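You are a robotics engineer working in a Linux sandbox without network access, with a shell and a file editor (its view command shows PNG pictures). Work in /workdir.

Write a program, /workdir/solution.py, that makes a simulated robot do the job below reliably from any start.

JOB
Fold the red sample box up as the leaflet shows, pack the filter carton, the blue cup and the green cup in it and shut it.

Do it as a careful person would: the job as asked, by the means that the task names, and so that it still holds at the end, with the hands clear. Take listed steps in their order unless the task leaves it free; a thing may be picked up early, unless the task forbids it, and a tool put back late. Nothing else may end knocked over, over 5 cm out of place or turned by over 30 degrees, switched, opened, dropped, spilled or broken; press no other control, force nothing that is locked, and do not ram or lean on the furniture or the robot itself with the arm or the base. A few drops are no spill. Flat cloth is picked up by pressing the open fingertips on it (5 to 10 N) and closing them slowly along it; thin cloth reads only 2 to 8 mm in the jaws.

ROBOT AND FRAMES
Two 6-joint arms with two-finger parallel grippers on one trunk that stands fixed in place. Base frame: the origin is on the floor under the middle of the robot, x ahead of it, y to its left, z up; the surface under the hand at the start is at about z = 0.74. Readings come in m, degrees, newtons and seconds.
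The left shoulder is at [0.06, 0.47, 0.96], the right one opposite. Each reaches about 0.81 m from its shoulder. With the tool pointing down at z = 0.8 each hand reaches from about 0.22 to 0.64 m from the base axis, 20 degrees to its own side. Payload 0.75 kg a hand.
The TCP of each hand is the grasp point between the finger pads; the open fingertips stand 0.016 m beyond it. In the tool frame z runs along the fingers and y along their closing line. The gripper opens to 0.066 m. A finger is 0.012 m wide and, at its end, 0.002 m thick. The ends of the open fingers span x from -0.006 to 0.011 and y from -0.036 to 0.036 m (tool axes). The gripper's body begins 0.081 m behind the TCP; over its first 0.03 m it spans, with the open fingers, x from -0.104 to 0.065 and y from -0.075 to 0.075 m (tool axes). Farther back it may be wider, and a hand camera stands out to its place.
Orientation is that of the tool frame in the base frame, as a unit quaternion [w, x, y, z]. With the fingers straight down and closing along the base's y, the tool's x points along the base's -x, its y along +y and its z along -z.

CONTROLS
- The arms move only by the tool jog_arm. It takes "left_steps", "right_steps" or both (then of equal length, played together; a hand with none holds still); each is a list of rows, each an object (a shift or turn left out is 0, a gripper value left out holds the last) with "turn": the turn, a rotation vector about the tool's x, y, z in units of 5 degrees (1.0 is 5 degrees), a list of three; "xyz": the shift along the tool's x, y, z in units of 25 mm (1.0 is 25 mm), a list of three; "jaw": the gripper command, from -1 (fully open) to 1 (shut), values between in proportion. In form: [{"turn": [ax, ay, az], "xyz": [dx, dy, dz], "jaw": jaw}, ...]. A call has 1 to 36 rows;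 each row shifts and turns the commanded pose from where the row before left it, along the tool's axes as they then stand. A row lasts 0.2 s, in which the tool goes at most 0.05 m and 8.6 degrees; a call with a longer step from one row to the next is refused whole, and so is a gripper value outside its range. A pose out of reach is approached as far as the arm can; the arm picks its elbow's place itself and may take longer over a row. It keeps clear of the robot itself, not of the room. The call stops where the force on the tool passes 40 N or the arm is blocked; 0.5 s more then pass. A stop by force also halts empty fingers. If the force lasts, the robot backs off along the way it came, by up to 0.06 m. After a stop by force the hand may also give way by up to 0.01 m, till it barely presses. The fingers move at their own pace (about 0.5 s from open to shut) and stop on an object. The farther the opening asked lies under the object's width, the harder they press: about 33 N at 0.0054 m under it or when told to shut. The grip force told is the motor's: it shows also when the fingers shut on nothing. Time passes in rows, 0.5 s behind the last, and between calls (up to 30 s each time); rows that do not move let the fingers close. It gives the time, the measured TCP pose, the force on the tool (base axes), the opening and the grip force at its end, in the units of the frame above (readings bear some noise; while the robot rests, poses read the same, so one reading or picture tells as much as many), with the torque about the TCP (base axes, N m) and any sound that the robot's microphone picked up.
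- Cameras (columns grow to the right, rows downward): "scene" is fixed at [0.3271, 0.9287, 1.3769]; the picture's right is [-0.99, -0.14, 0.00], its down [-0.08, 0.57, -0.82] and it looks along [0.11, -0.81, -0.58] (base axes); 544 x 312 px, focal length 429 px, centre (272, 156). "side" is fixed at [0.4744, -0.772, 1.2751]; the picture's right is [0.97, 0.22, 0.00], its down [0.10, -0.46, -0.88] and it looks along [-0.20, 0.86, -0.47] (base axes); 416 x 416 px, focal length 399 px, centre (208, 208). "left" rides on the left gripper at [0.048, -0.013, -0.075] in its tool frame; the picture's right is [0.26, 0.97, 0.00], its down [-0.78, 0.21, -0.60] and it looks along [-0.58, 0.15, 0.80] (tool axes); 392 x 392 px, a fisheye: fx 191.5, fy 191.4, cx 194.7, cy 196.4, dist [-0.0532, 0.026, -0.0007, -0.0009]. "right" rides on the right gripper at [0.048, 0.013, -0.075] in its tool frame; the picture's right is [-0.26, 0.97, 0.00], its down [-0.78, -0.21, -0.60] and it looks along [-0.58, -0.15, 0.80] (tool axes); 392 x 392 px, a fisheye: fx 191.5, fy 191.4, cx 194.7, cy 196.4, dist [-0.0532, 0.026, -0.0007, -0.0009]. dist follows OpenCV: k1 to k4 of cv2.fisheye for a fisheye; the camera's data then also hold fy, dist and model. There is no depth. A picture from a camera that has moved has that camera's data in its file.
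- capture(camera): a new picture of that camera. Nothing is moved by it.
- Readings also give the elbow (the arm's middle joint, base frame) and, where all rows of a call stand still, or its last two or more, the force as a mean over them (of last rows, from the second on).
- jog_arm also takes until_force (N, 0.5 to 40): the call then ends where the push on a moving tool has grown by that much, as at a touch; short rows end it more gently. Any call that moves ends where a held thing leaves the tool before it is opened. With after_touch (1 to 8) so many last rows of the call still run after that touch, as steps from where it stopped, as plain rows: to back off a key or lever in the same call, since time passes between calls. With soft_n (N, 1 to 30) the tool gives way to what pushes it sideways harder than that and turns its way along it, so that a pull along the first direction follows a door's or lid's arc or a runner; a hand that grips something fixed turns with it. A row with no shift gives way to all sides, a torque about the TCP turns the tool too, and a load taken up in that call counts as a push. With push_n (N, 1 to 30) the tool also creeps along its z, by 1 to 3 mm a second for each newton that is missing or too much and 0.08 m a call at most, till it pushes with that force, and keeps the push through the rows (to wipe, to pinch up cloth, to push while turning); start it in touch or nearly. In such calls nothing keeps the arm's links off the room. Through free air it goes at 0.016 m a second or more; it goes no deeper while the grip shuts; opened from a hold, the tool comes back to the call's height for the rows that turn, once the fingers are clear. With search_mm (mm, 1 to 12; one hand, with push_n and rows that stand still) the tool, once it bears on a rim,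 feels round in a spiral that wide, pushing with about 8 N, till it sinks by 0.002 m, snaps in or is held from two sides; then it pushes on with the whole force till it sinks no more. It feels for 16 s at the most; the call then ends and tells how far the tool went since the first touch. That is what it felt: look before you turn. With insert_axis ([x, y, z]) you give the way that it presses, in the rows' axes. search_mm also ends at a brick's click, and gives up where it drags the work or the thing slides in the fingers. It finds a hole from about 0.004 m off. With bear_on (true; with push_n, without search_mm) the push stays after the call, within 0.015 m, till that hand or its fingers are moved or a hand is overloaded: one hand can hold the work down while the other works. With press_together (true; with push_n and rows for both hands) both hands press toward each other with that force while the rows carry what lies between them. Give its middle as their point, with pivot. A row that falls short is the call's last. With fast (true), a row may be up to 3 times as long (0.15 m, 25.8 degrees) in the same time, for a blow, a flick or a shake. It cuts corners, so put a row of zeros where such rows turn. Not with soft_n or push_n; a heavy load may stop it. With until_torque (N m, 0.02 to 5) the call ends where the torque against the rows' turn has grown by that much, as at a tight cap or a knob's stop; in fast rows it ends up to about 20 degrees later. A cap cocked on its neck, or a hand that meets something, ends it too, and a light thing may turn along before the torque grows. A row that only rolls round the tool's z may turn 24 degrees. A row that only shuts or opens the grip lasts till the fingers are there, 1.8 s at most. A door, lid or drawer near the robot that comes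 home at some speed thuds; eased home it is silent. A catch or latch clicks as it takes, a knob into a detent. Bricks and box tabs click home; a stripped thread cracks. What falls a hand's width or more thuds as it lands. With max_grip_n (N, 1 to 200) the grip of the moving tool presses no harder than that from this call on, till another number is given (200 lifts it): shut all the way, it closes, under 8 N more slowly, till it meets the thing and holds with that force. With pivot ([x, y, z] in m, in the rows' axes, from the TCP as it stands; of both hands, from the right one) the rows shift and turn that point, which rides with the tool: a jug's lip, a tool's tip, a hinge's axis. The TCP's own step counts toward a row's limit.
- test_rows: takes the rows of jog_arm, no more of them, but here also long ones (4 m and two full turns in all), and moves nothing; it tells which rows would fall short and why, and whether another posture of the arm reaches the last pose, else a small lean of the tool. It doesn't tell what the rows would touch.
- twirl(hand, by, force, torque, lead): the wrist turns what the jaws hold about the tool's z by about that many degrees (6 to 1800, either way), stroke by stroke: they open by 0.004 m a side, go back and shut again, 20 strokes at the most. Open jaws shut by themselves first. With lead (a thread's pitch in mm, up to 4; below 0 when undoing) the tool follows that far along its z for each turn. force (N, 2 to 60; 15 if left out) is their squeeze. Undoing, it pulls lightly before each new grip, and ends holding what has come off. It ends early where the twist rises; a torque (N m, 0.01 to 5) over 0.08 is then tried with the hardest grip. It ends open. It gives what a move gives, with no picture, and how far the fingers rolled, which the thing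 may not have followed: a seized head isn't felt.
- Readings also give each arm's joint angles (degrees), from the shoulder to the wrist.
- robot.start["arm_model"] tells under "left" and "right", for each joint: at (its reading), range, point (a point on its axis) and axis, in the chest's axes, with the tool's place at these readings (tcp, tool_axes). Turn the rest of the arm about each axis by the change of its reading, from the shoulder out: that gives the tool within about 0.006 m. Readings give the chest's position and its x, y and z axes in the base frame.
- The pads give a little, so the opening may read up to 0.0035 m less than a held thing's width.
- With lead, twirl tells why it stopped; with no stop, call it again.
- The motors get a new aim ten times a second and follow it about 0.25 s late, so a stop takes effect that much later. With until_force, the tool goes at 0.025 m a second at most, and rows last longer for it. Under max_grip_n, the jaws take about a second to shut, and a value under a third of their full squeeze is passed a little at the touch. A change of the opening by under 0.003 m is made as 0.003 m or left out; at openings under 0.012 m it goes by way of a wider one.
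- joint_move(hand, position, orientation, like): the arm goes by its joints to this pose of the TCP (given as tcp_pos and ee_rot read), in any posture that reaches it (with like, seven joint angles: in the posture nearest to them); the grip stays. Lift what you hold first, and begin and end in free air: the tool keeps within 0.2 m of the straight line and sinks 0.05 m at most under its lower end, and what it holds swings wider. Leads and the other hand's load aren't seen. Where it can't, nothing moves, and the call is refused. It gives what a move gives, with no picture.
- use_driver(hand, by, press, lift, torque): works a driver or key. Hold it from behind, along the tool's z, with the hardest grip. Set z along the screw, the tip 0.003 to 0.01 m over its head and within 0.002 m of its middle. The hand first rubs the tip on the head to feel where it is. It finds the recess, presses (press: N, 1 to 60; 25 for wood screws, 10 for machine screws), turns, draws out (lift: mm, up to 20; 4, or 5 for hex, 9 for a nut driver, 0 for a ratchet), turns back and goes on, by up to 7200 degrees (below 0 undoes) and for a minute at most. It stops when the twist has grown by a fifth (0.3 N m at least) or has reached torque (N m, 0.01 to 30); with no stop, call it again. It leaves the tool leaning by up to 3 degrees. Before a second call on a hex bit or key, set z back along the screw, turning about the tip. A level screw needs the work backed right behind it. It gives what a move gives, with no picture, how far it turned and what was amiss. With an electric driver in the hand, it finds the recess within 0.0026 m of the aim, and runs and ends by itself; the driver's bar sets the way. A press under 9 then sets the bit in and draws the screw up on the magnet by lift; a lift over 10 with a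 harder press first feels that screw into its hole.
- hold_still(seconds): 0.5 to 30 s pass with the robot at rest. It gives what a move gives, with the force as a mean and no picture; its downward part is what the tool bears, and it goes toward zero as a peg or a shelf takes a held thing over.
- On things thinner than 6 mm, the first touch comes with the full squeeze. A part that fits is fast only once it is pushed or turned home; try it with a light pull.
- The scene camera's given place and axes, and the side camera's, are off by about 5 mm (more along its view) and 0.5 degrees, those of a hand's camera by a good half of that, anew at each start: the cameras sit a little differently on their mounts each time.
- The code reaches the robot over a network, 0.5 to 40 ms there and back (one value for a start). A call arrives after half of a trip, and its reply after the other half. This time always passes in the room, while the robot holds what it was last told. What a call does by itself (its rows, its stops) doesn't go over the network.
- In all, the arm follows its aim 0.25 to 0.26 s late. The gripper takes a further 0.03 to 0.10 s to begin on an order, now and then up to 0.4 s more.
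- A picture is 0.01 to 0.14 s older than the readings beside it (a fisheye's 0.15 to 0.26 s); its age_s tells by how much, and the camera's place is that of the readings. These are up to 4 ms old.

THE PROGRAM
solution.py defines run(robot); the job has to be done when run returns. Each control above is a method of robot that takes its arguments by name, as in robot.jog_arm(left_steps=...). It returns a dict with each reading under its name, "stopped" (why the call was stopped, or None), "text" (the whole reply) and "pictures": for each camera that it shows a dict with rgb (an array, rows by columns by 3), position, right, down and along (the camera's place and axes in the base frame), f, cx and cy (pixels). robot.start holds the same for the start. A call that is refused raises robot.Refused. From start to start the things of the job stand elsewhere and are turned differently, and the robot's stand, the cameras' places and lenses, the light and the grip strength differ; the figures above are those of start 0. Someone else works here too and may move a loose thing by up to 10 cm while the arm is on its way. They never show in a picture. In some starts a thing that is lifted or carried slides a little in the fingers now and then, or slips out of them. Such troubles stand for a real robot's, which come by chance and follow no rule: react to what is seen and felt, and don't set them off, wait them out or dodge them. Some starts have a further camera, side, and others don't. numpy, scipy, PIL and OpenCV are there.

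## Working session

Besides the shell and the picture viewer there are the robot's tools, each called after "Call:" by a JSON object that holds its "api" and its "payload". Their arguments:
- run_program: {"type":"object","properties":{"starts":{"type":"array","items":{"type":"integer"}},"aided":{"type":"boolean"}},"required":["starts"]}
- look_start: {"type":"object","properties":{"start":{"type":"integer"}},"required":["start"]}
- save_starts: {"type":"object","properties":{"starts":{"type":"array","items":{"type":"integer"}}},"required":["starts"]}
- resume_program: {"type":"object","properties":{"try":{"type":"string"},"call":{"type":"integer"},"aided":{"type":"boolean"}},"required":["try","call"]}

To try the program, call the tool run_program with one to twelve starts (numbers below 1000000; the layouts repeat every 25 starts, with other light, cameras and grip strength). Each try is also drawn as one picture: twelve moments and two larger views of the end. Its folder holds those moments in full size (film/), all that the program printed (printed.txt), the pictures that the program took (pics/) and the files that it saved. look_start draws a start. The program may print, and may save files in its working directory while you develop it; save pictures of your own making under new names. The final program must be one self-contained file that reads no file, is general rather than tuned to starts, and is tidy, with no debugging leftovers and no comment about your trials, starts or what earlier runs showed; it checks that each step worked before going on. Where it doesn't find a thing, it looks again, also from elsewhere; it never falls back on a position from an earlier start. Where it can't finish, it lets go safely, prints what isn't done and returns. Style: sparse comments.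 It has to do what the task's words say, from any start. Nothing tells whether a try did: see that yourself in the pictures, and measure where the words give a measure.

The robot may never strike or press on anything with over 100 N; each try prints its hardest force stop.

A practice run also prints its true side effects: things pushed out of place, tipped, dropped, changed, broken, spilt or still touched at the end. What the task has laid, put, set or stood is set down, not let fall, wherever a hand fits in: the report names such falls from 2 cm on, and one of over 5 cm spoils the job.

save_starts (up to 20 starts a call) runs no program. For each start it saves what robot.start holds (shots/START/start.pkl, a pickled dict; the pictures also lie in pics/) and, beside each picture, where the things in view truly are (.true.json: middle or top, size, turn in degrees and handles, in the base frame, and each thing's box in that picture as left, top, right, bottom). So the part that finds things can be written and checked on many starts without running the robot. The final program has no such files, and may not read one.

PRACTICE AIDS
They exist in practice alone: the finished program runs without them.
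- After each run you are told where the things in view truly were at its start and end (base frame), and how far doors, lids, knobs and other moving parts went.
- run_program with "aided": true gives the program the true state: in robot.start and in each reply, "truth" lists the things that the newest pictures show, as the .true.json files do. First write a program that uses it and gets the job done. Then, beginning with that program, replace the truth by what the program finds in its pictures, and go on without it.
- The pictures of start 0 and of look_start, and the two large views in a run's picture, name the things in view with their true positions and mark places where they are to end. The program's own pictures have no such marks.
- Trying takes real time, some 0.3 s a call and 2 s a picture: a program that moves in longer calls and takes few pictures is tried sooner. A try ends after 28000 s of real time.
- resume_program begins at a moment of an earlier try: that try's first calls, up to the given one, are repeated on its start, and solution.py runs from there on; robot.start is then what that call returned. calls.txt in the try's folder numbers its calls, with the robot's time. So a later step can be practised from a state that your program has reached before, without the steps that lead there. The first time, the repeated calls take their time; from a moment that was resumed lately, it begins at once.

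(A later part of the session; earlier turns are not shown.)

Call:
{"api": "run_program", "payload": {"starts": [126,130,134,138,142,146], "aided": true}}

```text
start 126: the program ran to its end; ended at 1374 s after 839 calls; force stops 0; side effects: none; picture: runs/107_start126/film.png
truly, at the start (base frame, m): red sample box middle [0.368, -0.151, 0.741], turned -58.0 degrees; filter carton middle [0.369, 0.101, 0.755], turned -177.0 degrees; red sample box inside top [0.369, -0.15, 0.743], turned -58.0 degrees; blue cup middle [0.601, -0.297, 0.756], turned -9.0 degrees; green cup middle [0.466, -0.361, 0.754], turned -52.0 degrees; red sample box right front ear middle [0.352, -0.297, 0.741], turned to -0.0 degrees (shut 90.0, open 0.0); red sample box left back ear middle [0.382, -0.006, 0.741], turned to 0.0 degrees (shut 90.0, open 0.0); red sample box left side middle [0.307, -0.052, 0.741], turned to 0.0 degrees (shut 90.0, open 0.0); red sample box right side middle [0.429, -0.25, 0.741], turned to 0.0 degrees (shut 90.0, open 0.0); red sample box left lid wing middle [0.462, 0.03, 0.741], turned to 0.0 degrees (shut 90.0, open 0.0); red sample box back wall middle [0.443, -0.105, 0.741], turned to -0.0 degrees (shut 90.0, open 0.0); red sample box left front ear middle [0.23, -0.099, 0.741], turned to -0.0 degrees (shut 90.0, open 0.0); red sample box lid middle [0.514, -0.061, 0.741], turned to -0.0 degrees (shut 90.0, open 0.0); red sample box right back ear middle [0.504, -0.204, 0.741], turned to 0.0 degrees (shut 90.0, open 0.0); red sample box wall top middle [0.268, -0.212, 0.741], turned to -0.0 degrees (shut 90.0, open 0.0); red sample box inner wall middle [0.245, -0.227, 0.741], turned to -0.0 degrees (shut 90.0, open 0.0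)
truly, at the end (base frame, m): red sample box middle [0.378, -0.094, 0.742], turned -120.0 degrees; filter carton middle [0.337, 0.3, 0.755], turned 180.0 degrees; red sample box inside top [0.379, -0.095, 0.743], turned -120.0 degrees; blue cup middle [0.411, -0.507, 0.756], turned 12.0 degrees; green cup middle [0.32, -0.489, 0.754], turned -66.0 degrees; red sample box wall top middle [0.325, -0.063, 0.791], turned to 82.2 degrees (shut 90.0, open 0.0); red sample box inner wall middle [0.328, -0.065, 0.767], turned to 96.9 degrees (shut 90.0, open 0.0); red sample box front wall middle [0.322, -0.061, 0.766], turned to 89.5 degrees (shut 90.0, open 0.0); red sample box left side middle [0.424, -0.015, 0.766], turned to 88.9 degrees (shut 90.0, open 0.0); red sample box left back ear middle [0.465, -0.07, 0.767], turned to 85.0 degrees (shut 90.0, open 0.0); red sample box right side middle [0.331, -0.173, 0.766], turned to 88.9 degrees (shut 90.0, open 0.0); red sample box right back ear middle [0.399, -0.182, 0.767], turned to 85.2 degrees (shut 90.0, open 0.0); red sample box back wall middle [0.454, -0.139, 0.742], turned to -0.0 degrees (shut 90.0, open 0.0); red sample box lid middle [0.526, -0.181, 0.742], turned to -0.0 degrees (shut 90.0, open 0.0); red sample box left lid wing middle [0.582, -0.092, 0.742], turned to 0.4 degrees (shut 90.0, open 0.0); red sample box right lid wing middle [0.475, -0.273, 0.742], turned to 1.1 degrees (shut 90.0, open 0.0)
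truly, parts that move: red sample box right front ear turns from 90 (shut) to 0 (open) degrees: -0 at the start, -17 to 145.5 on the way, 89.6 at the end; red sample box left back ear turns from 90 (shut) to 0 (open) degrees: 0 at the start, -14.4 to 145.7 on the way, 85 at the end; red sample box left side turns from 90 (shut) to 0 (open) degrees: 0 at the start, 0 to 141.5 on the way, 88.9 at the end; red sample box right side turns from 90 (shut) to 0 (open) degrees: 0 at the start, 0 to 142.2 on the way, 88.9 at the end; red sample box left lid wing turns from 90 (shut) to 0 (open) degrees: 0 at the start, 0 to 0.5 on the way, 0.4 at the end; red sample box back wall turns from 90 (shut) to 0 (open) degrees: -0 at the start, -2.2 to 1.6 on the way, -0 at the end; red sample box left front ear turns from 90 (shut) to 0 (open) degrees: -0 at the start, -14.4 to 146.1 on the way, 89.6 at the end; red sample box lid turns from 90 (shut) to 0 (open) degrees: -0 at the start, -0.9 to 1.1 on the way, -0 at the end

start 130: the program ran to its end; ended at 1608 s after 924 calls; force stops 3, the hardest at 48 N; side effects: none; picture: runs/107_start130/film.png
truly, at the start (base frame, m): red sample box middle [0.314, -0.082, 0.741], turned -93.0 degrees; filter carton middle [0.392, 0.245, 0.755], turned -46.0 degrees; red sample box inside top [0.316, -0.082, 0.743], turned -93.0 degrees; blue cup middle [0.278, -0.294, 0.756], turned 40.0 degrees; green cup middle [0.506, -0.28, 0.754], turned 159.0 degrees; red sample box left side middle [0.32, 0.034, 0.741], turned to 0.0 degrees (shut 90.0, open 0.0); red sample box left front ear middle [0.231, 0.039, 0.741], turned to -0.0 degrees (shut 90.0, open 0.0); red sample box right back ear middle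 [0.396, -0.202, 0.741], turned to 0.0 degrees (shut 90.0, open 0.0); red sample box left back ear middle [0.408, 0.029, 0.741], turned to 0.0 degrees (shut 90.0, open 0.0); red sample box front wall middle [0.226, -0.077, 0.741], turned to -0.0 degrees (shut 90.0, open 0.0); red sample box right side middle [0.308, -0.198, 0.741], turned to 0.0 degrees (shut 90.0, open 0.0); red sample box wall top middle [0.198, -0.076, 0.741], turned to -0.0 degrees (shut 90.0, open 0.0); red sample box inner wall middle [0.17, -0.074, 0.741], turned to -0.0 degrees (shut 90.0, open 0.0); red sample box right lid wing middle [0.484, -0.196, 0.741], turned to 0.0 degrees (shut 90.0, open 0.0); red sample box back wall middle [0.403, -0.086, 0.741], turned to -0.0 degrees (shut 90.0, open 0.0); red sample box right front ear middle [0.218, -0.193, 0.741], turned to -0.0 degrees (shut 90.0, open 0.0)
truly, at the end (base frame, m): red sample box middle [0.374, -0.099, 0.741], turned -120.0 degrees; filter carton middle [0.34, 0.297, 0.755], turned 0.0 degrees; red sample box inside top [0.375, -0.1, 0.743], turned -120.0 degrees; blue cup middle [0.318, -0.492, 0.756], turned 0.0 degrees; green cup middle [0.404, -0.515, 0.754], turned 139.0 degrees; red sample box right side middle [0.327, -0.18, 0.766], turned to 85.9 degrees (shut 90.0, open 0.0); red sample box right back ear middle [0.395, -0.188, 0.768], turned to 85.0 degrees (shut 90.0, open 0.0); red sample box right front ear middle [0.288, -0.123, 0.768], turned to 86.5 degrees (shut 90.0, open 0.0); red sample box right lid wing middle [0.472, -0.279, 0.742], turned to 0.4 degrees (shut 90.0, open 0.0); red sample box inner wall middle [0.306, -0.059, 0.804], turned to 54.1 degrees (shut 90.0, open 0.0); red sample box wall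 top middle [0.292, -0.051, 0.783], turned to 29.7 degrees (shut 90.0, open 0.0); red sample box back wall middle [0.45, -0.144, 0.742], turned to 0.1 degrees (shut 90.0, open 0.0); red sample box front wall middle [0.305, -0.059, 0.761], turned to 51.5 degrees (shut 90.0, open 0.0); red sample box lid middle [0.522, -0.186, 0.742], turned to -0.1 degrees (shut 90.0, open 0.0); red sample box left back ear middle [0.462, -0.074, 0.768], turned to 84.3 degrees (shut 90.0, open 0.0); red sample box left front ear middle [0.353, -0.012, 0.768], turned to 86.7 degrees (shut 90.0, open 0.0)
truly, parts that move: red sample box left side turns from 90 (shut) to 0 (open) degrees: 0 at the start, 0 to 142.7 on the way, 85.1 at the end; red sample box left front ear turns from 90 (shut) to 0 (open) degrees: -0 at the start, -18.2 to 146 on the way, 86.7 at the end; red sample box right back ear turns from 90 (shut) to 0 (open) degrees: 0 at the start, -21.3 to 145.2 on the way, 85 at the end; red sample box left back ear turns from 90 (shut) to 0 (open) degrees: 0 at the start, -18.2 to 144.4 on the way, 84.3 at the end; red sample box front wall turns from 90 (shut) to 0 (open) degrees: -0 at the start, -0 to 91.1 on the way, 51.5 at the end; red sample box right side turns from 90 (shut) to 0 (open) degrees: 0 at the start, 0 to 143.8 on the way, 85.9 at the end; red sample box wall top turns from 90 (shut) to 0 (open) degrees: -0 at the start, -0.9 to 97.4 on the way, 29.7 at the end; red sample box inner wall turns from 90 (shut) to 0 (open) degrees: -0 at the start, -0.1 to 121.7 on the way, 54.1 at the end

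start 134: the program ran to its end; ended at 944 s after 562 calls; force stops 0; side effects: none; picture: runs/107_start134/film.png
truly, at the start (base frame, m): red sample box middle [0.351, -0.117, 0.741], turned -85.0 degrees; filter carton middle [0.356, 0.235, 0.755], turned 58.0 degrees; red sample box inside top [0.353, -0.117, 0.743], turned -85.0 degrees; blue cup middle [0.556, -0.301, 0.756], turned -118.0 degrees; green cup middle [0.346, -0.327, 0.754], turned -68.0 degrees; red sample box left side middle [0.341, -0.001, 0.741], turned to 0.0 degrees (shut 90.0, open 0.0); red sample box left back ear middle [0.429, 0.006, 0.741], turned to 0.0 degrees (shut 90.0, open 0.0); red sample box left front ear middle [0.252, -0.009, 0.741], turned to -0.0 degrees (shut 90.0, open 0.0); red sample box left lid wing middle [0.517, 0.003, 0.741], turned to 0.0 degrees (shut 90.0, open 0.0); red sample box back wall middle [0.44, -0.109, 0.741], turned to -0.0 degrees (shut 90.0, open 0.0); red sample box front wall middle [0.263, -0.125, 0.741], turned to -0.0 degrees (shut 90.0, open 0.0); red sample box wall top middle [0.235, -0.127, 0.741], turned to -0.0 degrees (shut 90.0, open 0.0); red sample box inner wall middle [0.208, -0.13, 0.741], turned to -0.0 degrees (shut 90.0, open 0.0); red sample box lid middle [0.523, -0.102, 0.741], turned to -0.0 degrees (shut 90.0, open 0.0); red sample box right side middle [0.361, -0.233, 0.741], turned to 0.0 degrees (shut 90.0, open 0.0); red sample box right back ear middle [0.449, -0.225, 0.741], turned to 0.0 degrees (shut 90.0, open 0.0)
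truly, at the end (base frame, m): red sample box middle [0.379, -0.108, 0.742], turned -118.0 degrees; filter carton middle [0.343, 0.297, 0.755], turned 0.0 degrees; red sample box inside top [0.381, -0.109, 0.743], turned -118.0 degrees; blue cup middle [0.407, -0.514, 0.756], turned -138.0 degrees; green cup middle [0.319, -0.492, 0.754], turned -95.0 degrees; red sample box wall top middle [0.325, -0.08, 0.791], turned to 83.0 degrees (shut 90.0, open 0.0); red sample box left front ear middle [0.355, -0.024, 0.767], turned to 89.6 degrees (shut 90.0, open 0.0); red sample box inner wall middle [0.329, -0.081, 0.767], turned to 96.1 degrees (shut 90.0, open 0.0); red sample box front wall middle [0.323, -0.078, 0.766], turned to 89.5 degrees (shut 90.0, open 0.0); red sample box left side middle [0.422, -0.027, 0.766], turned to 88.9 degrees (shut 90.0, open 0.0); red sample box right front ear middle [0.296, -0.135, 0.767], turned to 89.6 degrees (shut 90.0, open 0.0); red sample box left back ear middle [0.465, -0.08, 0.767], turned to 85.3 degrees (shut 90.0, open 0.0); red sample box right side middle [0.337, -0.189, 0.766], turned to 88.9 degrees (shut 90.0, open 0.0); red sample box right back ear middle [0.405, -0.194, 0.767], turned to 86.4 degrees (shut 90.0, open 0.0); red sample box back wall middle [0.458, -0.149, 0.742], turned to 0.0 degrees (shut 90.0, open 0.0); red sample box lid middle [0.532, -0.188, 0.742], turned to -0.0 degrees (shut 90.0, open 0.0)
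truly, parts that move: red sample box left side turns from 90 (shut) to 0 (open) degrees: 0 at the start, 0 to 142.7 on the way, 88.9 at the end; red sample box left back ear turns from 90 (shut) to 0 (open) degrees: 0 at the start, -18.4 to 144.5 on the way, 85.3 at the end; red sample box left front ear turns from 90 (shut) to 0 (open) degrees: -0 at the start, -18.4 to 145.8 on the way, 89.6 at the end; red sample box left lid wing turns from 90 (shut) to 0 (open) degrees: 0 at the start, 0 to 0.8 on the way, 0.7 at the end; red sample box back wall turns from 90 (shut) to 0 (open) degrees: -0 at the start, -2 to 1.9 on the way, 0 at the end; red sample box front wall turns from 90 (shut) to 0 (open) degrees: -0 at the start, -0 to 91 on the way, 89.5 at the end; red sample box wall top turns from 90 (shut) to 0 (open) degrees: -0 at the start, -0 to 97.6 on the way, 83 at the end; red sample box inner wall turns from 90 (shut) to 0 (open) degrees: -0 at the start, -0 to 108.8 on the way, 96.1 at the end

start 138: the program ran to its end; ended at 1191 s after 722 calls; force stops 0; side effects: none; picture: runs/107_start138/film.png
truly, at the start (base frame, m): red sample box middle [0.293, -0.046, 0.741], turned -93.0 degrees; filter carton middle [0.366, 0.231, 0.755], turned -150.0 degrees; red sample box inside top [0.295, -0.046, 0.743], turned -93.0 degrees; blue cup middle [0.408, -0.249, 0.756], turned -79.0 degrees; green cup middle [0.336, -0.307, 0.754], turned 94.0 degrees; red sample box left back ear middle [0.388, 0.065, 0.741], turned to 0.0 degrees (shut 90.0, open 0.0); red sample box left side middle [0.3, 0.07, 0.741], turned to 0.0 degrees (shut 90.0, open 0.0); red sample box back wall middle [0.382, -0.051, 0.741], turned to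 -0.0 degrees (shut 90.0, open 0.0); red sample box left lid wing middle [0.474, 0.049, 0.741], turned to 0.0 degrees (shut 90.0, open 0.0); red sample box left front ear middle [0.21, 0.075, 0.741], turned to -0.0 degrees (shut 90.0, open 0.0); red sample box lid middle [0.465, -0.056, 0.741], turned to -0.0 degrees (shut 90.0, open 0.0); red sample box front wall middle [0.204, -0.041, 0.741], turned to -0.0 degrees (shut 90.0, open 0.0); red sample box wall top middle [0.177, -0.039, 0.741], turned to -0.0 degrees (shut 90.0, open 0.0); red sample box right back ear middle [0.375, -0.167, 0.741], turned to 0.0 degrees (shut 90.0, open 0.0); red sample box right side middle [0.286, -0.162, 0.741], turned to 0.0 degrees (shut 90.0, open 0.0); red sample box inner wall middle [0.149, -0.037, 0.741], turned to -0.0 degrees (shut 90.0, open 0.0)
truly, at the end (base frame, m): red sample box middle [0.378, -0.084, 0.742], turned -119.0 degrees; filter carton middle [0.34, 0.302, 0.755], turned -179.0 degrees; red sample box inside top [0.38, -0.085, 0.743], turned -119.0 degrees; blue cup middle [0.413, -0.508, 0.756], turned -111.0 degrees; green cup middle [0.323, -0.488, 0.754], turned 63.0 degrees; red sample box wall top middle [0.325, -0.054, 0.791], turned to 89.1 degrees (shut 90.0, open 0.0); red sample box inner wall middle [0.328, -0.056, 0.766], turned to 90.0 degrees (shut 90.0, open 0.0); red sample box front wall middle [0.322, -0.053, 0.766], turned to 89.4 degrees (shut 90.0, open 0.0); red sample box left side middle [0.423, -0.004, 0.766], turned to 89.2 degrees (shut 90.0, open 0.0); red sample box left back ear middle [0.464, -0.058, 0.766], turned to 85.9 degrees (shut 90.0, open 0.0); red sample box right side middle [0.334, -0.164, 0.766], turned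 to 89.2 degrees (shut 90.0, open 0.0); red sample box right back ear middle [0.402, -0.171, 0.766], turned to 84.7 degrees (shut 90.0, open 0.0); red sample box back wall middle [0.456, -0.127, 0.742], turned to -0.0 degrees (shut 90.0, open 0.0); red sample box lid middle [0.529, -0.167, 0.742], turned to -0.0 degrees (shut 90.0, open 0.0); red sample box left lid wing middle [0.582, -0.077, 0.742], turned to 0.5 degrees (shut 90.0, open 0.0); red sample box right lid wing middle [0.481, -0.261, 0.742], turned to 0.5 degrees (shut 90.0, open 0.0)
truly, parts that move: red sample box left back ear turns from 90 (shut) to 0 (open) degrees: 0 at the start, -10.8 to 146.7 on the way, 85.9 at the end; red sample box left side turns from 90 (shut) to 0 (open) degrees: 0 at the start, 0 to 139.8 on the way, 89.2 at the end; red sample box back wall turns from 90 (shut) to 0 (open) degrees: -0 at the start, -1.2 to 1.8 on the way, -0 at the end; red sample box left lid wing turns from 90 (shut) to 0 (open) degrees: 0 at the start, 0 to 0.7 on the way, 0.5 at the end; red sample box left front ear turns from 90 (shut) to 0 (open) degrees: -0 at the start, -10.8 to 146.2 on the way, 89.6 at the end; red sample box lid turns from 90 (shut) to 0 (open) degrees: -0 at the start, -0.2 to 1 on the way, -0 at the end; red sample box front wall turns from 90 (shut) to 0 (open) degrees: -0 at the start, -0 to 91.2 on the way, 89.4 at the end; red sample box wall top turns from 90 (shut) to 0 (open) degrees: -0 at the start, -0.1 to 97.6 on the way, 89.1 at the end

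start 142: the program ran to its end; ended at 1623 s after 983 calls; force stops 0; side effects: none; picture: runs/107_start142/film.png
truly, at the start (base frame, m): red sample box middle [0.287, -0.014, 0.741], turned -127.0 degrees; filter carton middle [0.304, 0.258, 0.755], turned 11.0 degrees; red sample box inside top [0.288, -0.015, 0.743], turned -127.0 degrees; blue cup middle [0.313, -0.257, 0.756], turned 82.0 degrees; green cup middle [0.386, -0.293, 0.754], turned -172.0 degrees; red sample box right lid wing middle [0.363, -0.204, 0.741], turned to 0.0 degrees (shut 90.0, open 0.0); red sample box lid flap middle [0.487, -0.166, 0.741], turned to 0.0 degrees (shut 90.0, open 0.0); red sample box front wall middle [0.216, 0.04, 0.741], turned to -0.0 degrees (shut 90.0, open 0.0); red sample box wall top middle [0.194, 0.056, 0.741], turned to -0.0 degrees (shut 90.0, open 0.0); red sample box left side middle [0.357, 0.078, 0.741], turned to 0.0 degrees (shut 90.0, open 0.0); red sample box left front ear middle [0.286, 0.133, 0.741], turned to -0.0 degrees (shut 90.0, open 0.0); red sample box right back ear middle [0.287, -0.16, 0.741], turned to 0.0 degrees (shut 90.0, open 0.0); red sample box lid middle [0.424, -0.118, 0.741], turned to -0.0 degrees (shut 90.0, open 0.0); red sample box inner wall middle [0.172, 0.073, 0.741], turned to -0.0 degrees (shut 90.0, open 0.0); red sample box back wall middle [0.358, -0.068, 0.741], turned to -0.0 degrees (shut 90.0, open 0.0); red sample box left back ear middle [0.428, 0.025, 0.741], turned to 0.0 degrees (shut 90.0, open 0.0)
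truly, at the end (base frame, m): red sample box middle [0.378, -0.089, 0.742], turned -119.0 degrees; filter carton middle [0.335, 0.305, 0.755], turned 1.0 degrees; red sample box inside top [0.379, -0.09, 0.743], turned -119.0 degrees; blue cup middle [0.412, -0.506, 0.756], turned 43.0 degrees; red sample box wall top middle [0.324, -0.06, 0.791], turned to 80.8 degrees (shut 90.0, open 0.0); red sample box inner wall middle [0.328, -0.062, 0.767], turned to 98.3 degrees (shut 90.0, open 0.0); red sample box front wall middle [0.321, -0.059, 0.766], turned to 89.5 degrees (shut 90.0, open 0.0); red sample box left side middle [0.422, -0.009, 0.766], turned to 88.9 degrees (shut 90.0, open 0.0); red sample box left back ear middle [0.464, -0.063, 0.767], turned to 84.7 degrees (shut 90.0, open 0.0); red sample box right side middle [0.334, -0.17, 0.766], turned to 88.9 degrees (shut 90.0, open 0.0); red sample box right back ear middle [0.402, -0.176, 0.767], turned to 85.1 degrees (shut 90.0, open 0.0); red sample box back wall middle [0.456, -0.132, 0.742], turned to -0.0 degrees (shut 90.0, open 0.0); red sample box lid middle [0.529, -0.172, 0.741], turned to 0.0 degrees (shut 90.0, open 0.0); red sample box left lid wing middle [0.582, -0.081, 0.742], turned to 0.4 degrees (shut 90.0, open 0.0); red sample box right lid wing middle [0.481, -0.265, 0.742], turned to 1.0 degrees (shut 90.0, open 0.0); red sample box lid flap middle [0.598, -0.21, 0.742], turned to 0.2 degrees (shut 90.0, open 0.0)
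truly, parts that move: red sample box right lid wing turns from 90 (shut) to 0 (open) degrees: 0 at the start, 0 to 1 on the way, 1 at the end; red sample box lid flap turns from 90 (shut) to 0 (open) degrees: 0 at the start, 0 to 0.2 on the way, 0.2 at the end; red sample box front wall turns from 90 (shut) to 0 (open) degrees: -0 at the start, -0 to 91 on the way, 89.5 at the end; red sample box wall top turns from 90 (shut) to 0 (open) degrees: -0 at the start, -16.5 to 97.6 on the way, 80.8 at the end; red sample box left side turns from 90 (shut) to 0 (open) degrees: 0 at the start, 0 to 141.9 on the way, 88.9 at the end; red sample box left front ear turns from 90 (shut) to 0 (open) degrees: -0 at the start, -15.7 to 145.8 on the way, 89.6 at the end; red sample box right back ear turns from 90 (shut) to 0 (open) degrees: 0 at the start, -17.3 to 145.8 on the way, 85.1 at the end; red sample box lid turns from 90 (shut) to 0 (open) degrees: -0 at the start, -0.5 to 1.9 on the way, 0 at the end

start 146: the program ran to its end; ended at 1589 s after 916 calls; force stops 5, the hardest at 47 N; side effects: none; picture: runs/107_start146/film.png
truly, at the start (base frame, m): red sample box middle [0.315, -0.042, 0.741], turned -102.0 degrees; filter carton middle [0.462, 0.177, 0.755], turned -165.0 degrees; red sample box inside top [0.317, -0.042, 0.743], turned -102.0 degrees; blue cup middle [0.356, -0.38, 0.756], turned -104.0 degrees; green cup middle [0.329, -0.262, 0.754], turned 55.0 degrees; red sample box left side middle [0.34, 0.072, 0.741], turned to 0.0 degrees (shut 90.0, open 0.0); red sample box left back ear middle [0.426, 0.053, 0.741], turned to 0.0 degrees (shut 90.0, open 0.0); red sample box left front ear middle [0.252, 0.091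, 0.741], turned to -0.0 degrees (shut 90.0, open 0.0); red sample box back wall middle [0.402, -0.06, 0.741], turned to -0.0 degrees (shut 90.0, open 0.0); red sample box front wall middle [0.228, -0.023, 0.741], turned to -0.0 degrees (shut 90.0, open 0.0); red sample box right back ear middle [0.377, -0.174, 0.741], turned to 0.0 degrees (shut 90.0, open 0.0); red sample box wall top middle [0.201, -0.017, 0.741], turned to -0.0 degrees (shut 90.0, open 0.0); red sample box left lid wing middle [0.508, 0.024, 0.741], turned to 0.0 degrees (shut 90.0, open 0.0); red sample box right side middle [0.291, -0.155, 0.741], turned to 0.0 degrees (shut 90.0, open 0.0); red sample box right lid wing middle [0.464, -0.181, 0.741], turned to 0.0 degrees (shut 90.0, open 0.0); red sample box inner wall middle [0.174, -0.011, 0.741], turned to -0.0 degrees (shut 90.0, open 0.0)
truly, at the end (base frame, m): red sample box middle [0.398, -0.107, 0.742], turned -119.0 degrees; filter carton middle [0.337, 0.303, 0.755], turned 180.0 degrees; red sample box inside top [0.399, -0.108, 0.743], turned -119.0 degrees; blue cup middle [0.318, -0.488, 0.756], turned -121.0 degrees; green cup middle [0.411, -0.509, 0.754], turned 16.0 degrees; red sample box right side middle [0.352, -0.19, 0.766], turned to 83.6 degrees (shut 90.0, open 0.0); red sample box right back ear middle [0.42, -0.196, 0.769], turned to 85.8 degrees (shut 90.0, open 0.0); red sample box right front ear middle [0.312, -0.134, 0.769], turned to 86.4 degrees (shut 90.0, open 0.0); red sample box inner wall middle [0.327, -0.068, 0.801], turned to 62.6 degrees (shut 90.0, open 0.0); red sample box right lid wing middle [0.501, -0.283, 0.742], turned to 0.9 degrees (shut 90.0, open 0.0); red sample box wall top middle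 [0.312, -0.06, 0.782], turned to 25.7 degrees (shut 90.0, open 0.0); red sample box front wall middle [0.327, -0.068, 0.76], turned to 48.7 degrees (shut 90.0, open 0.0); red sample box back wall middle [0.476, -0.15, 0.742], turned to -0.0 degrees (shut 90.0, open 0.0); red sample box left front ear middle [0.375, -0.019, 0.77], turned to 87.0 degrees (shut 90.0, open 0.0); red sample box lid middle [0.549, -0.19, 0.742], turned to 0.0 degrees (shut 90.0, open 0.0); red sample box left back ear middle [0.486, -0.078, 0.769], turned to 84.2 degrees (shut 90.0, open 0.0)
truly, parts that move: red sample box left side turns from 90 (shut) to 0 (open) degrees: 0 at the start, 0 to 141.5 on the way, 82.5 at the end; red sample box left back ear turns from 90 (shut) to 0 (open) degrees: 0 at the start, -14.4 to 143.1 on the way, 84.2 at the end; red sample box left front ear turns from 90 (shut) to 0 (open) degrees: -0 at the start, -14.4 to 146.7 on the way, 87 at the end; red sample box back wall turns from 90 (shut) to 0 (open) degrees: -0 at the start, -1.9 to 1.4 on the way, -0 at the end; red sample box front wall turns from 90 (shut) to 0 (open) degrees: -0 at the start, -0 to 91.7 on the way, 48.7 at the end; red sample box right back ear turns from 90 (shut) to 0 (open) degrees: 0 at the start, -12.7 to 145.8 on the way, 85.8 at the end; red sample box wall top turns from 90 (shut) to 0 (open) degrees: -0 at the start, -0.5 to 97.5 on the way, 25.7 at the end; red sample box left lid wing turns from 90 (shut) to 0 (open) degrees: 0 at the start, 0 to 0.8 on the way, 0.5 at the end
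```

```bash
cd /workdir && cat > T <<'EOF'
#!/bin/bash
# ./T run_dir [from_line_regex] : compact front-wall log after the first trouble
./S $1 10 | awk -v all=${ALL:-0} 'all||f{print} /TROUBLE/{f=1}' | grep -vE '^(choice|MARK)|parked|look (slide|clamp|press)|clamped' | sed -E 's/^\[[0-9]+\] //; s/ r err \[[^]]*\] F (\[[^]]*\]) w [0-9.]+/ r\1/; s/ box \[[^]]*\]//; s/ +/ /g; s/ err / /' | cut -c1-130 | head -${N:-45}
EOF
chmod +x T; N=34 ./T 107_start130; echo; N=34 ./T 107_start146
```

```text
backed l [-1.3,-7.2,8.6] F [1,0,-8] w 25.7 feL=90 front=90 inner=108
backed r[3,11,-6] sL=85 feL=87 front=52 sR=86 top=52 inner=63 feR=87
look inspect d=14 [0.6,0.2,-0.1] front=51(52) top=29(52) inner=85(63)
look inspect d=1 [-0.3,0.1,0.1] front=53(52) top=27(52) inner=87(63)
roll l [0.4,0.4,1.8] F [3,-2,5] w 61.7 r[-2,-8,16] sR=86 feR=87
roll l [-0,-1,-0.4] F [-11,7,5] w 58.9 r[0,-6,19] sL=88 feL=99 front=63 sR=88 top=54 feR=94
roll l [-1,-2.3,1.9] F [-12,8,7] w 56.1 r[0,-2,18] sL=92 feL=107 front=71 sR=91 top=55 feR=99
roll l [-6,-1.2,-8.4] F [-15,10,2] w 53.0 r[-2,-7,21] sL=86 feL=90 front=56 sR=87 top=54 inner=62 feR=88
roll l [-5.9,-1.7,-7.1] F [-17,10,3] w 49.3 r[-4,-9,21] feL=96 front=66 top=52 feR=93
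roll l [-3.7,-2,-2] F [-22,12,7] w 45.9 r[-0,-2,20] sL=89 feL=97 front=75 top=30 inner=88 feR=88
roll l [-2.1,-2,2.1] F [21,-11,2] w 44.0 r[0,-2,20] sL=87 feL=90 top=17 inner=100
roll l [0.3,-2.1,5.7] F [21,-9,3] w 44.0 r[0,1,18] feL=90
roll l [1.6,-2.1,8] F [18,-8,5] w 44.0 r[1,-1,19] 
pinched l [1.6,-2,8] F [17,-8,5] w 44.0 r[-0,-0,20] feL=89 inner=101
rock l [-2.6,-1.7,5.6] F [12,-7,4] w 42.8 r[-0,-4,18] sL=86 feL=88 front=76 top=10 inner=104
rock l [-0.7,-1.8,4.8] F [-25,14,10] w 41.8 r[-1,-4,18] feL=89 front=84 sR=86 top=9 inner=108 feR=89
rock l [0.3,-1.7,-0.3] F [24,-14,-6] w 43.1 r[-1,-2,18] sL=86 front=79 top=21 inner=98 feR=88
rock l [-3.2,-1.7,-0.3] F [-27,12,6] w 39.1 r[-0,-3,17] front=84 sR=87 top=8 inner=115 feR=89
pressed l [-0.4,1.3,-0.7] F [-16,8,3] w 38.7 r[-2,-3,36] sL=87 top=6 inner=119 back=-0 tilt 1 0.7
eased l [-0.3,1.4,-0.7] F [-16,9,4] w 38.7 r[-2,-2,35] tilt 2 0.7
rock l [1,1.6,-3.6] F [25,-13,-8] w 37.8 r[-4,-4,31] top=7 inner=120 tilt 11 0.8
STOP stopped in row 2 (right hand): the force on the tool passed its limit at 44 N (the readings are from after the stop); the com
JOLT right 9.2
TROUBLE stopped in row 2 (right hand): the force on the tool passed its limit at 44 N (the readings are from after the stop); the 
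backed l [0.6,0,7.8] F [14,-6,-6] w 49.3 sL=85 feL=87 front=52 sR=86 top=26 inner=71 feR=86
backed r[-1,3,-6] front=48 top=29
look inspect d=26 [0.2,-0.7,0.5] front=47(48) top=43(29) inner=57(71)
look inspect d=1 [-0.6,-0.4,0.5] front=47(48) top=31(29) inner=70(71)
roll l [-0.1,-0.3,0.8] F [0,0,5] w 62.0 r[-1,-5,16] beL=85
roll l [-1.7,-0.1,-2.1] F [-11,8,4] w 58.9 r[0,-4,19] front=57 top=38 inner=76
roll l [-1.7,-0.3,-1.6] F [-12,8,5] w 56.1 r[1,-0,18] sL=88 feL=100 front=71 sR=87 top=38 inner=77 feR=92
roll l [-3.6,0.9,-5.5] F [-12,9,3] w 58.9 r[-1,-5,21] sL=85 feL=87 front=52 sR=86 top=33 inner=71 feR=87
roll l [-5.5,-0.2,-6.9] F [-14,8,4] w 53.3 r[-2,-8,19] front=56
roll l [-6.9,-2.2,-7.8] F [-17,10,3] w 48.4 r[-3,-8,18] front=64

backed l [-4.5,-7.1,2.6] F [3,-2,-8] w 24.2 top=70
backed r[4,9,-8] sL=85 feL=87 front=52 top=52 sR=85 inner=62 feR=86
look inspect d=16 [1.4,-0.2,0.1] front=51(52) top=23(52) inner=90(62)
look inspect d=0 [1.2,-0.5,0.1] front=52(52) top=35(52) inner=78(62)
roll l [-3.8,0.9,-3.1] F [1,-2,5] w 61.9 r[3,1,18] sR=85
roll l [-2.8,-1.6,-2.4] F [-9,6,6] w 59.0 r[2,2,19] sL=90 feL=100 front=64 top=56 sR=90 inner=63 feR=99
roll l [-3.3,-4.9,2.2] F [-10,6,11] w 56.4 r[-0,-3,20] sL=92 feL=104 front=69 top=54 sR=92 inner=65 feR=103
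roll l [-7.6,-1.6,-11.9] F [-13,8,3] w 53.3 r[-2,-3,22] sL=85 feL=87 front=52 top=52 sR=84 inner=62 feR=87
roll l [-9.5,-3.5,-12.1] F [-15,10,2] w 48.0 r[-3,-8,22] front=62 inner=60 feR=89
roll l [-7.8,-3.4,-6] F [-20,11,6] w 45.4 r[-4,-8,21] sL=86 feL=90 front=70 top=33 sR=86 inner=81 feR=93
roll l [-6.8,-3.6,-2.4] F [13,-7,6] w 43.4 r[-3,-6,20] feL=87 top=19 inner=95 feR=90
roll l [-4.8,-3.7,1.3] F [16,-9,4] w 43.4 r[-4,-6,20] front=69 feR=90
roll l [-3.3,-3.7,3.3] F [15,-7,6] w 43.2 r[-4,-7,20] 
pinched l [-3.4,-3.7,3.2] F [14,-7,5] w 43.2 r[-4,-6,21] 
rock l [-5.6,-3.1,7.3] F [6,-5,10] w 43.4 r[-3,-6,21] sL=85 front=76 top=4 sR=84 inner=97 feR=87
rock l [-3.8,-3.4,7.8] F [-23,12,15] w 43.2 r[-2,-5,21] feL=89 front=85 inner=98 feR=89
rock l [-5.1,-3.7,5.1] F [8,-5,7] w 42.7 r[-3,-5,21] feL=88 front=76 top=2 inner=101 feR=87
rock l [-3,-3.9,5.9] F [-22,12,13] w 42.7 r[-2,-5,20] feL=89 front=84 feR=89
STOP stopped in row 6 (right hand): the force on the tool passed its limit at 47 N (the readings are from after the stop); the com
JOLT right 6.2
TROUBLE stopped in row 6 (right hand): the force on the tool passed its limit at 47 N (the readings are from after the stop); the 
backed l [2.4,-0.5,6.5] F [3,-2,-7] w 54.5 feL=87 front=57 top=31 inner=70 feR=87
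backed r[0,1,-8] front=50 top=29 inner=63
look inspect d=27 [1.7,-0.6,0.7] front=50(50) top=-4(29) inner=95(63)
look inspect d=0 [1.4,-0.3,0.7] front=49(50) top=25(29) inner=67(63)
roll l [-1.7,0.5,-0.2] F [2,-2,4] w 61.9 r[-4,-11,16] beL=84 sR=84
roll l [-3.4,-0,-2.5] F [-10,7,3] w 59.0 r[1,-6,19] front=61 top=35 inner=67
roll l [-3.4,-1.4,-2.8] F [-11,7,4] w 55.9 r[-0,-6,18] front=68 top=39 inner=72 feR=89
roll l [-4.3,3.1,-7.5] F [1,-1,5] w 60.0 r[1,-3,22] front=52 top=29 inner=63 feR=87
roll l [-4.9,1.2,-6.6] F [-10,7,4] w 60.0 r[-1,-3,22] 
roll l [-6.8,-0.2,-8.2] F [-12,8,4] w 53.8 r[-2,-8,21] front=53
roll l [-7.6,-3.3,-8.8] F [-15,9,4] w 48.0 r[-0,-2,20] front=64
roll l [-5.8,-4.8,-6.1] F [-20,11,3] w 42.5 r[-0,-2,18] front=73
roll l [-5.7,-5.2,-2.8] F [10,-6,1] w 40.3 r[-1,-3,19] front=72 top=21 inner=72
```

```bash
cd /workdir && N=24 ./T 107_start134; echo; for s in 138 126 142; do echo $s; N=400 ./T 107_start$s | awk '/look inspect/{buf=""} {buf=buf"\n"$0} END{print buf}' | head -19; done; grep -c JOLT runs/107*/log.txt
```

```text
backed l [-1.8,-8.1,8.7] F [2,-2,-7] w 33.0 sL=85 feL=87 front=52 top=56 inner=36 sR=85 feR=86
backed r[4,12,-7] front=51
look inspect d=11 [0.7,-0,0.3] front=48(51) top=21(56) inner=77(36)
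look inspect d=0 [0.3,-0,0.2] front=52(51) top=35(56) inner=57(36)
roll l [0.3,-0.5,-0.2] F [2,-1,4] w 61.9 r[-5,-10,17] 
roll l [-1.3,-0.8,-1.4] F [-10,8,3] w 58.8 r[1,-2,21] front=59 top=62 inner=38
roll l [-2.2,-1.1,-2.8] F [-11,9,4] w 55.8 r[1,-1,19] feL=90 front=71 top=66 inner=40 feR=90
roll l [1.7,-0.3,-0.2] F [3,-2,6] w 59.3 r[-2,-7,23] sL=86 feL=87 front=70 top=65 inner=45 sR=86 feR=87
roll l [0.5,-0.3,0.6] F [-9,9,7] w 59.3 r[-2,-5,23] sL=90 feL=88 top=68 inner=49 sR=90 feR=88
roll l [0.8,-0.8,2.1] F [-12,10,10] w 53.9 r[0,-3,23] sL=91 feL=93 front=76 top=60 inner=61 sR=91 feR=93
roll l [1.3,-1.2,2.8] F [-13,11,10] w 48.5 r[-5,-8,22] sL=92 feL=94 front=80 top=59 inner=67 sR=92 feR=94
roll l [3.5,-1.2,5.3] F [-14,9,7] w 43.3 r[-5,-10,19] front=85 top=54 inner=80 sR=88 feR=89
STOP stopped in row 2 (left hand): the held thing left the tool; the commanded pose is now the measured one
roll l [2.6,-2.2,7.4] F [25,-15,-6] w 36.9 r[3,11,-4] sL=89 feL=89 front=87 top=80 inner=59 sR=89
roll l [4.4,-2.7,11.1] F [26,-15,-0] w 33.3 r[4,10,-2] top=82 inner=61
roll l [4.3,-3.8,12.4] F [23,-13,-3] w 26.4 r[3,8,-2] front=88 top=85 inner=66
pinched l [2.6,-5,12.8] F [6,-3,-0] w 17.3 r[4,7,-2] front=89 top=87 inner=76
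rock l [2.9,-5.5,13.5] F [19,-13,-3] w 12.9 r[4,7,-2] top=74 inner=96
rock l [5.6,-5.6,17.7] F [-20,12,6] w 12.4 r[2,5,-2] back=1 top=73 inner=98 tilt 1 0.7
rock l [3.5,-5.5,14.2] F [20,-14,-5] w 9.4 r[2,4,1] back=-1 front=90 top=71 inner=109 tilt 1 0.7
rock l [4.6,-4,16] F [-20,13,3] w 8.5 r[2,4,-2] beL=85 back=0 top=80 inner=100
HEARD click,click
pressed l [4.8,-3.8,14.7] F [-11,8,1] w 8.5 r[-0,-1,24] 
eased l [4.6,-3.9,14.6] F [-13,8,2] w 14.5 r[0,-1,24] top=81 inner=98

138

look inspect d=2 [0,-0.8,0.6] front=54(52) top=-10(21) inner=54(25) sL=89(74) feL=90(77)
roll l [1,0.1,0.9] F [0,-1,4] w 61.9 r[-2,-8,15] sR=85
roll l [2.7,1.7,1] F [-10,7,2] w 58.7 r[0,-4,17] feL=78 front=59 top=29 inner=30
roll l [2.5,1.3,-0.8] F [-11,7,2] w 55.4 r[-4,-12,18] feL=82 front=68 top=34 inner=34
roll l [2.9,3.2,-1.6] F [-9,4,5] w 58.7 r[-2,-12,22] feL=84 front=72 top=41 inner=40 feR=87
roll l [6.5,3,4.2] F [-6,3,8] w 59.4 r[-2,-10,20] feL=95 front=79 top=38 inner=47 feR=88
roll l [10.1,3.3,10.2] F [1,2,12] w 60.5 r[-2,-10,21] sL=76 feL=101 front=84 top=33 inner=55 feR=89
roll l [9.1,5.3,4.7] F [-4,3,7] w 59.4 r[1,-2,19] sL=85 feL=106 front=82 top=47 inner=57
roll l [2,5.1,-2.3] F [-10,6,6] w 54.4 r[-0,-3,20] sL=88 feL=90 front=81 top=58 sR=88 inner=64
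roll l [0.7,3.5,-3.4] F [-12,8,4] w 47.9 r[-4,-11,20] feL=89 front=83 top=65 sR=89 inner=65
roll l [1.8,2,-2.1] F [-14,8,2] w 42.5 r[-1,-3,19] sL=89 front=86 top=71 inner=68
roll l [-0.8,1.7,-5.9] F [16,-8,-2] w 38.2 r[-2,-3,17] sL=88 front=88 top=78 sR=88 inner=73 feR=89
roll l [0.4,1.9,-3.6] F [21,-11,-4] w 33.1 r[-1,-1,16] inner=77
roll l [1.9,1.8,-1.5] F [20,-9,-3] w 28.4 r[-1,-2,18] inner=79
pinched l [-1.9,1.2,-2.5] F [16,-6,-0] w 8.3 r[0,-4,17] front=90 top=70 inner=110
rock l [2.3,1.3,-1.2] F [21,-12,-0] w 9.4 r[-1,-2,16] top=69 inner=111
rock l [-0.2,0.8,-0.6] F [-22,11,3] w 8.3 r[-2,-2,15] feL=90 top=71 inner=109
rock l [1.1,0.9,-2.2] F [21,-12,-1] w 9.4 r[-2,-2,16] top=70 inner=110
126

look inspect d=0 [1.3,1.4,0.6] front=54(52) top=38(57) inner=41(23)
roll l [1,-2.1,1.4] F [2,-1,5] w 62.1 r[-3,-7,12] 
roll l [0.2,-0.2,-0.4] F [-10,6,3] w 58.8 r[1,-1,17] beL=85 top=62 inner=25 front=61
roll l [-0.8,0.2,-1.2] F [-13,8,3] w 56.1 r[1,-2,17] top=65 inner=28 front=71
roll l [1.4,0.6,-0.4] F [3,-3,6] w 59.5 r[2,-3,20] feR=87 sL=87 sR=87 feL=88 top=69 inner=41 front=70
roll l [0.6,0.6,0.2] F [-10,8,8] w 59.2 r[-1,-4,18] feR=89 sL=90 sR=90 feL=89 inner=48 front=71
roll l [1.7,-0.3,1.2] F [-10,6,8] w 54.1 r[-2,-6,18] feR=94 sL=91 sR=91 feL=94 top=64 inner=57 front=76
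roll l [0.9,-0.4,1.3] F [-12,9,9] w 46.9 r[-2,-5,16] sL=92 sR=92 top=57 inner=70 front=80
STOP stopped in row 2 (left hand): the held thing left the tool; the commanded pose is now the measured one
roll l [1.4,-1.3,3] F [7,-4,-7] w 43.0 r[3,12,-6] feR=89 sL=89 sR=89 feL=89 top=76 inner=59 front=86
roll l [2.6,-1.7,7.6] F [23,-12,-4] w 36.6 r[3,11,-5] sL=88 sR=88 top=79 inner=61 front=87
roll l [3.8,-2.4,10] F [22,-11,-4] w 32.0 r[4,10,-5] top=82 inner=62 front=88
roll l [4.6,-3.2,12.2] F [10,-5,-2] w 28.6 r[4,8,-4] top=85 inner=65
pinched l [4,-4.1,12.9] F [19,-10,-1] w 16.5 r[2,7,-4] inner=80 front=89
rock l [3.8,-4.7,13.3] F [18,-11,-2] w 9.2 r[3,5,-2] back=-1 top=71 inner=109 front=90 tilt 1 0.7
HEARD click,click
rock l [6.4,-4.6,14.2] F [-19,9,4] w 8.3 r[2,6,-4] back=-0 top=80 inner=100
rock l [5.3,-4.2,13.1] F [19,-11,-3] w 9.0 r[1,3,-0] back=-1 tilt 3 0.7
142

look inspect d=1 [0.5,-0.7,0.2] front=49(52) top=3(7) inner=52(45) sL=89(75) feL=90(79)
roll l [0.7,1.4,-0.3] F [-0,-1,4] w 62.0 r[2,-3,16] back=0 sR=85
roll l [0.7,1.7,-0.7] F [-8,6,3] w 59.0 r[3,-2,18] front=62 top=14 feL=80 inner=52
roll l [-0.6,1.9,-2.8] F [-10,7,2] w 55.8 r[1,-7,19] front=72 top=20 feL=84 inner=57 feR=87
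roll l [0.4,4.6,-5] F [1,-1,5] w 59.0 r[1,-6,22] front=70 top=25 inner=63
roll l [4.1,4.9,-0.2] F [-7,5,7] w 59.2 r[1,-6,23] front=77 top=27 feL=95 inner=65 feR=88
roll l [7.6,5.2,7.8] F [-2,3,11] w 60.2 r[-1,-6,20] front=81 top=22 sL=76 feL=100 inner=71
roll l [7.9,5.2,5.3] F [-3,6,8] w 59.7 r[-3,-7,20] front=82 top=27 sL=83 feL=104 inner=78 feR=88
roll l [0.5,5,-4.2] F [-9,8,5] w 54.0 r[-3,-7,21] top=40 sL=88 feL=89 inner=86 sR=88
roll l [-1.9,2.3,-4.7] F [-12,7,5] w 48.3 r[-2,-5,20] front=83 top=46 sL=89 inner=87 sR=89 feR=89
roll l [0.4,1.1,-2] F [-13,9,4] w 43.7 r[-3,-7,17] front=84 inner=92
roll l [-0.7,1.7,-4.8] F [20,-9,-4] w 36.5 r[1,-1,19] front=87 top=43 feL=89 inner=104
roll l [1.2,1.7,-1.9] F [14,-7,-0] w 33.8 r[0,-0,19] 
STOP stopped in row 1 (left hand): the held thing left the tool; the commanded pose is now the measured one
roll l [-0.5,-3,5.8] F [15,-9,-7] w 26.7 r[2,5,-1] front=88 top=46 inner=111 back=2 tilt 2 0.7
pinched l [-0.8,-3.3,5.9] F [8,-5,-2] w 8.0 r[3,5,0] front=91 top=58 inner=121 back=0 feR=90 tilt 2 0.7
rock l [-0.3,-3.7,4.6] F [20,-13,-4] w 8.8 r[2,5,0] back=-0 tilt 1 0.7
rock l [2.5,-2,10.2] F [-13,7,2] w 8.3 r[3,5,0] top=60 inner=119 back=1 tilt 2 0.7
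runs/107_start126/log.txt:0
runs/107_start130/log.txt:3
runs/107_start134/log.txt:0
runs/107_start138/log.txt:0
runs/107_start142/log.txt:0
runs/107_start146/log.txt:5
```

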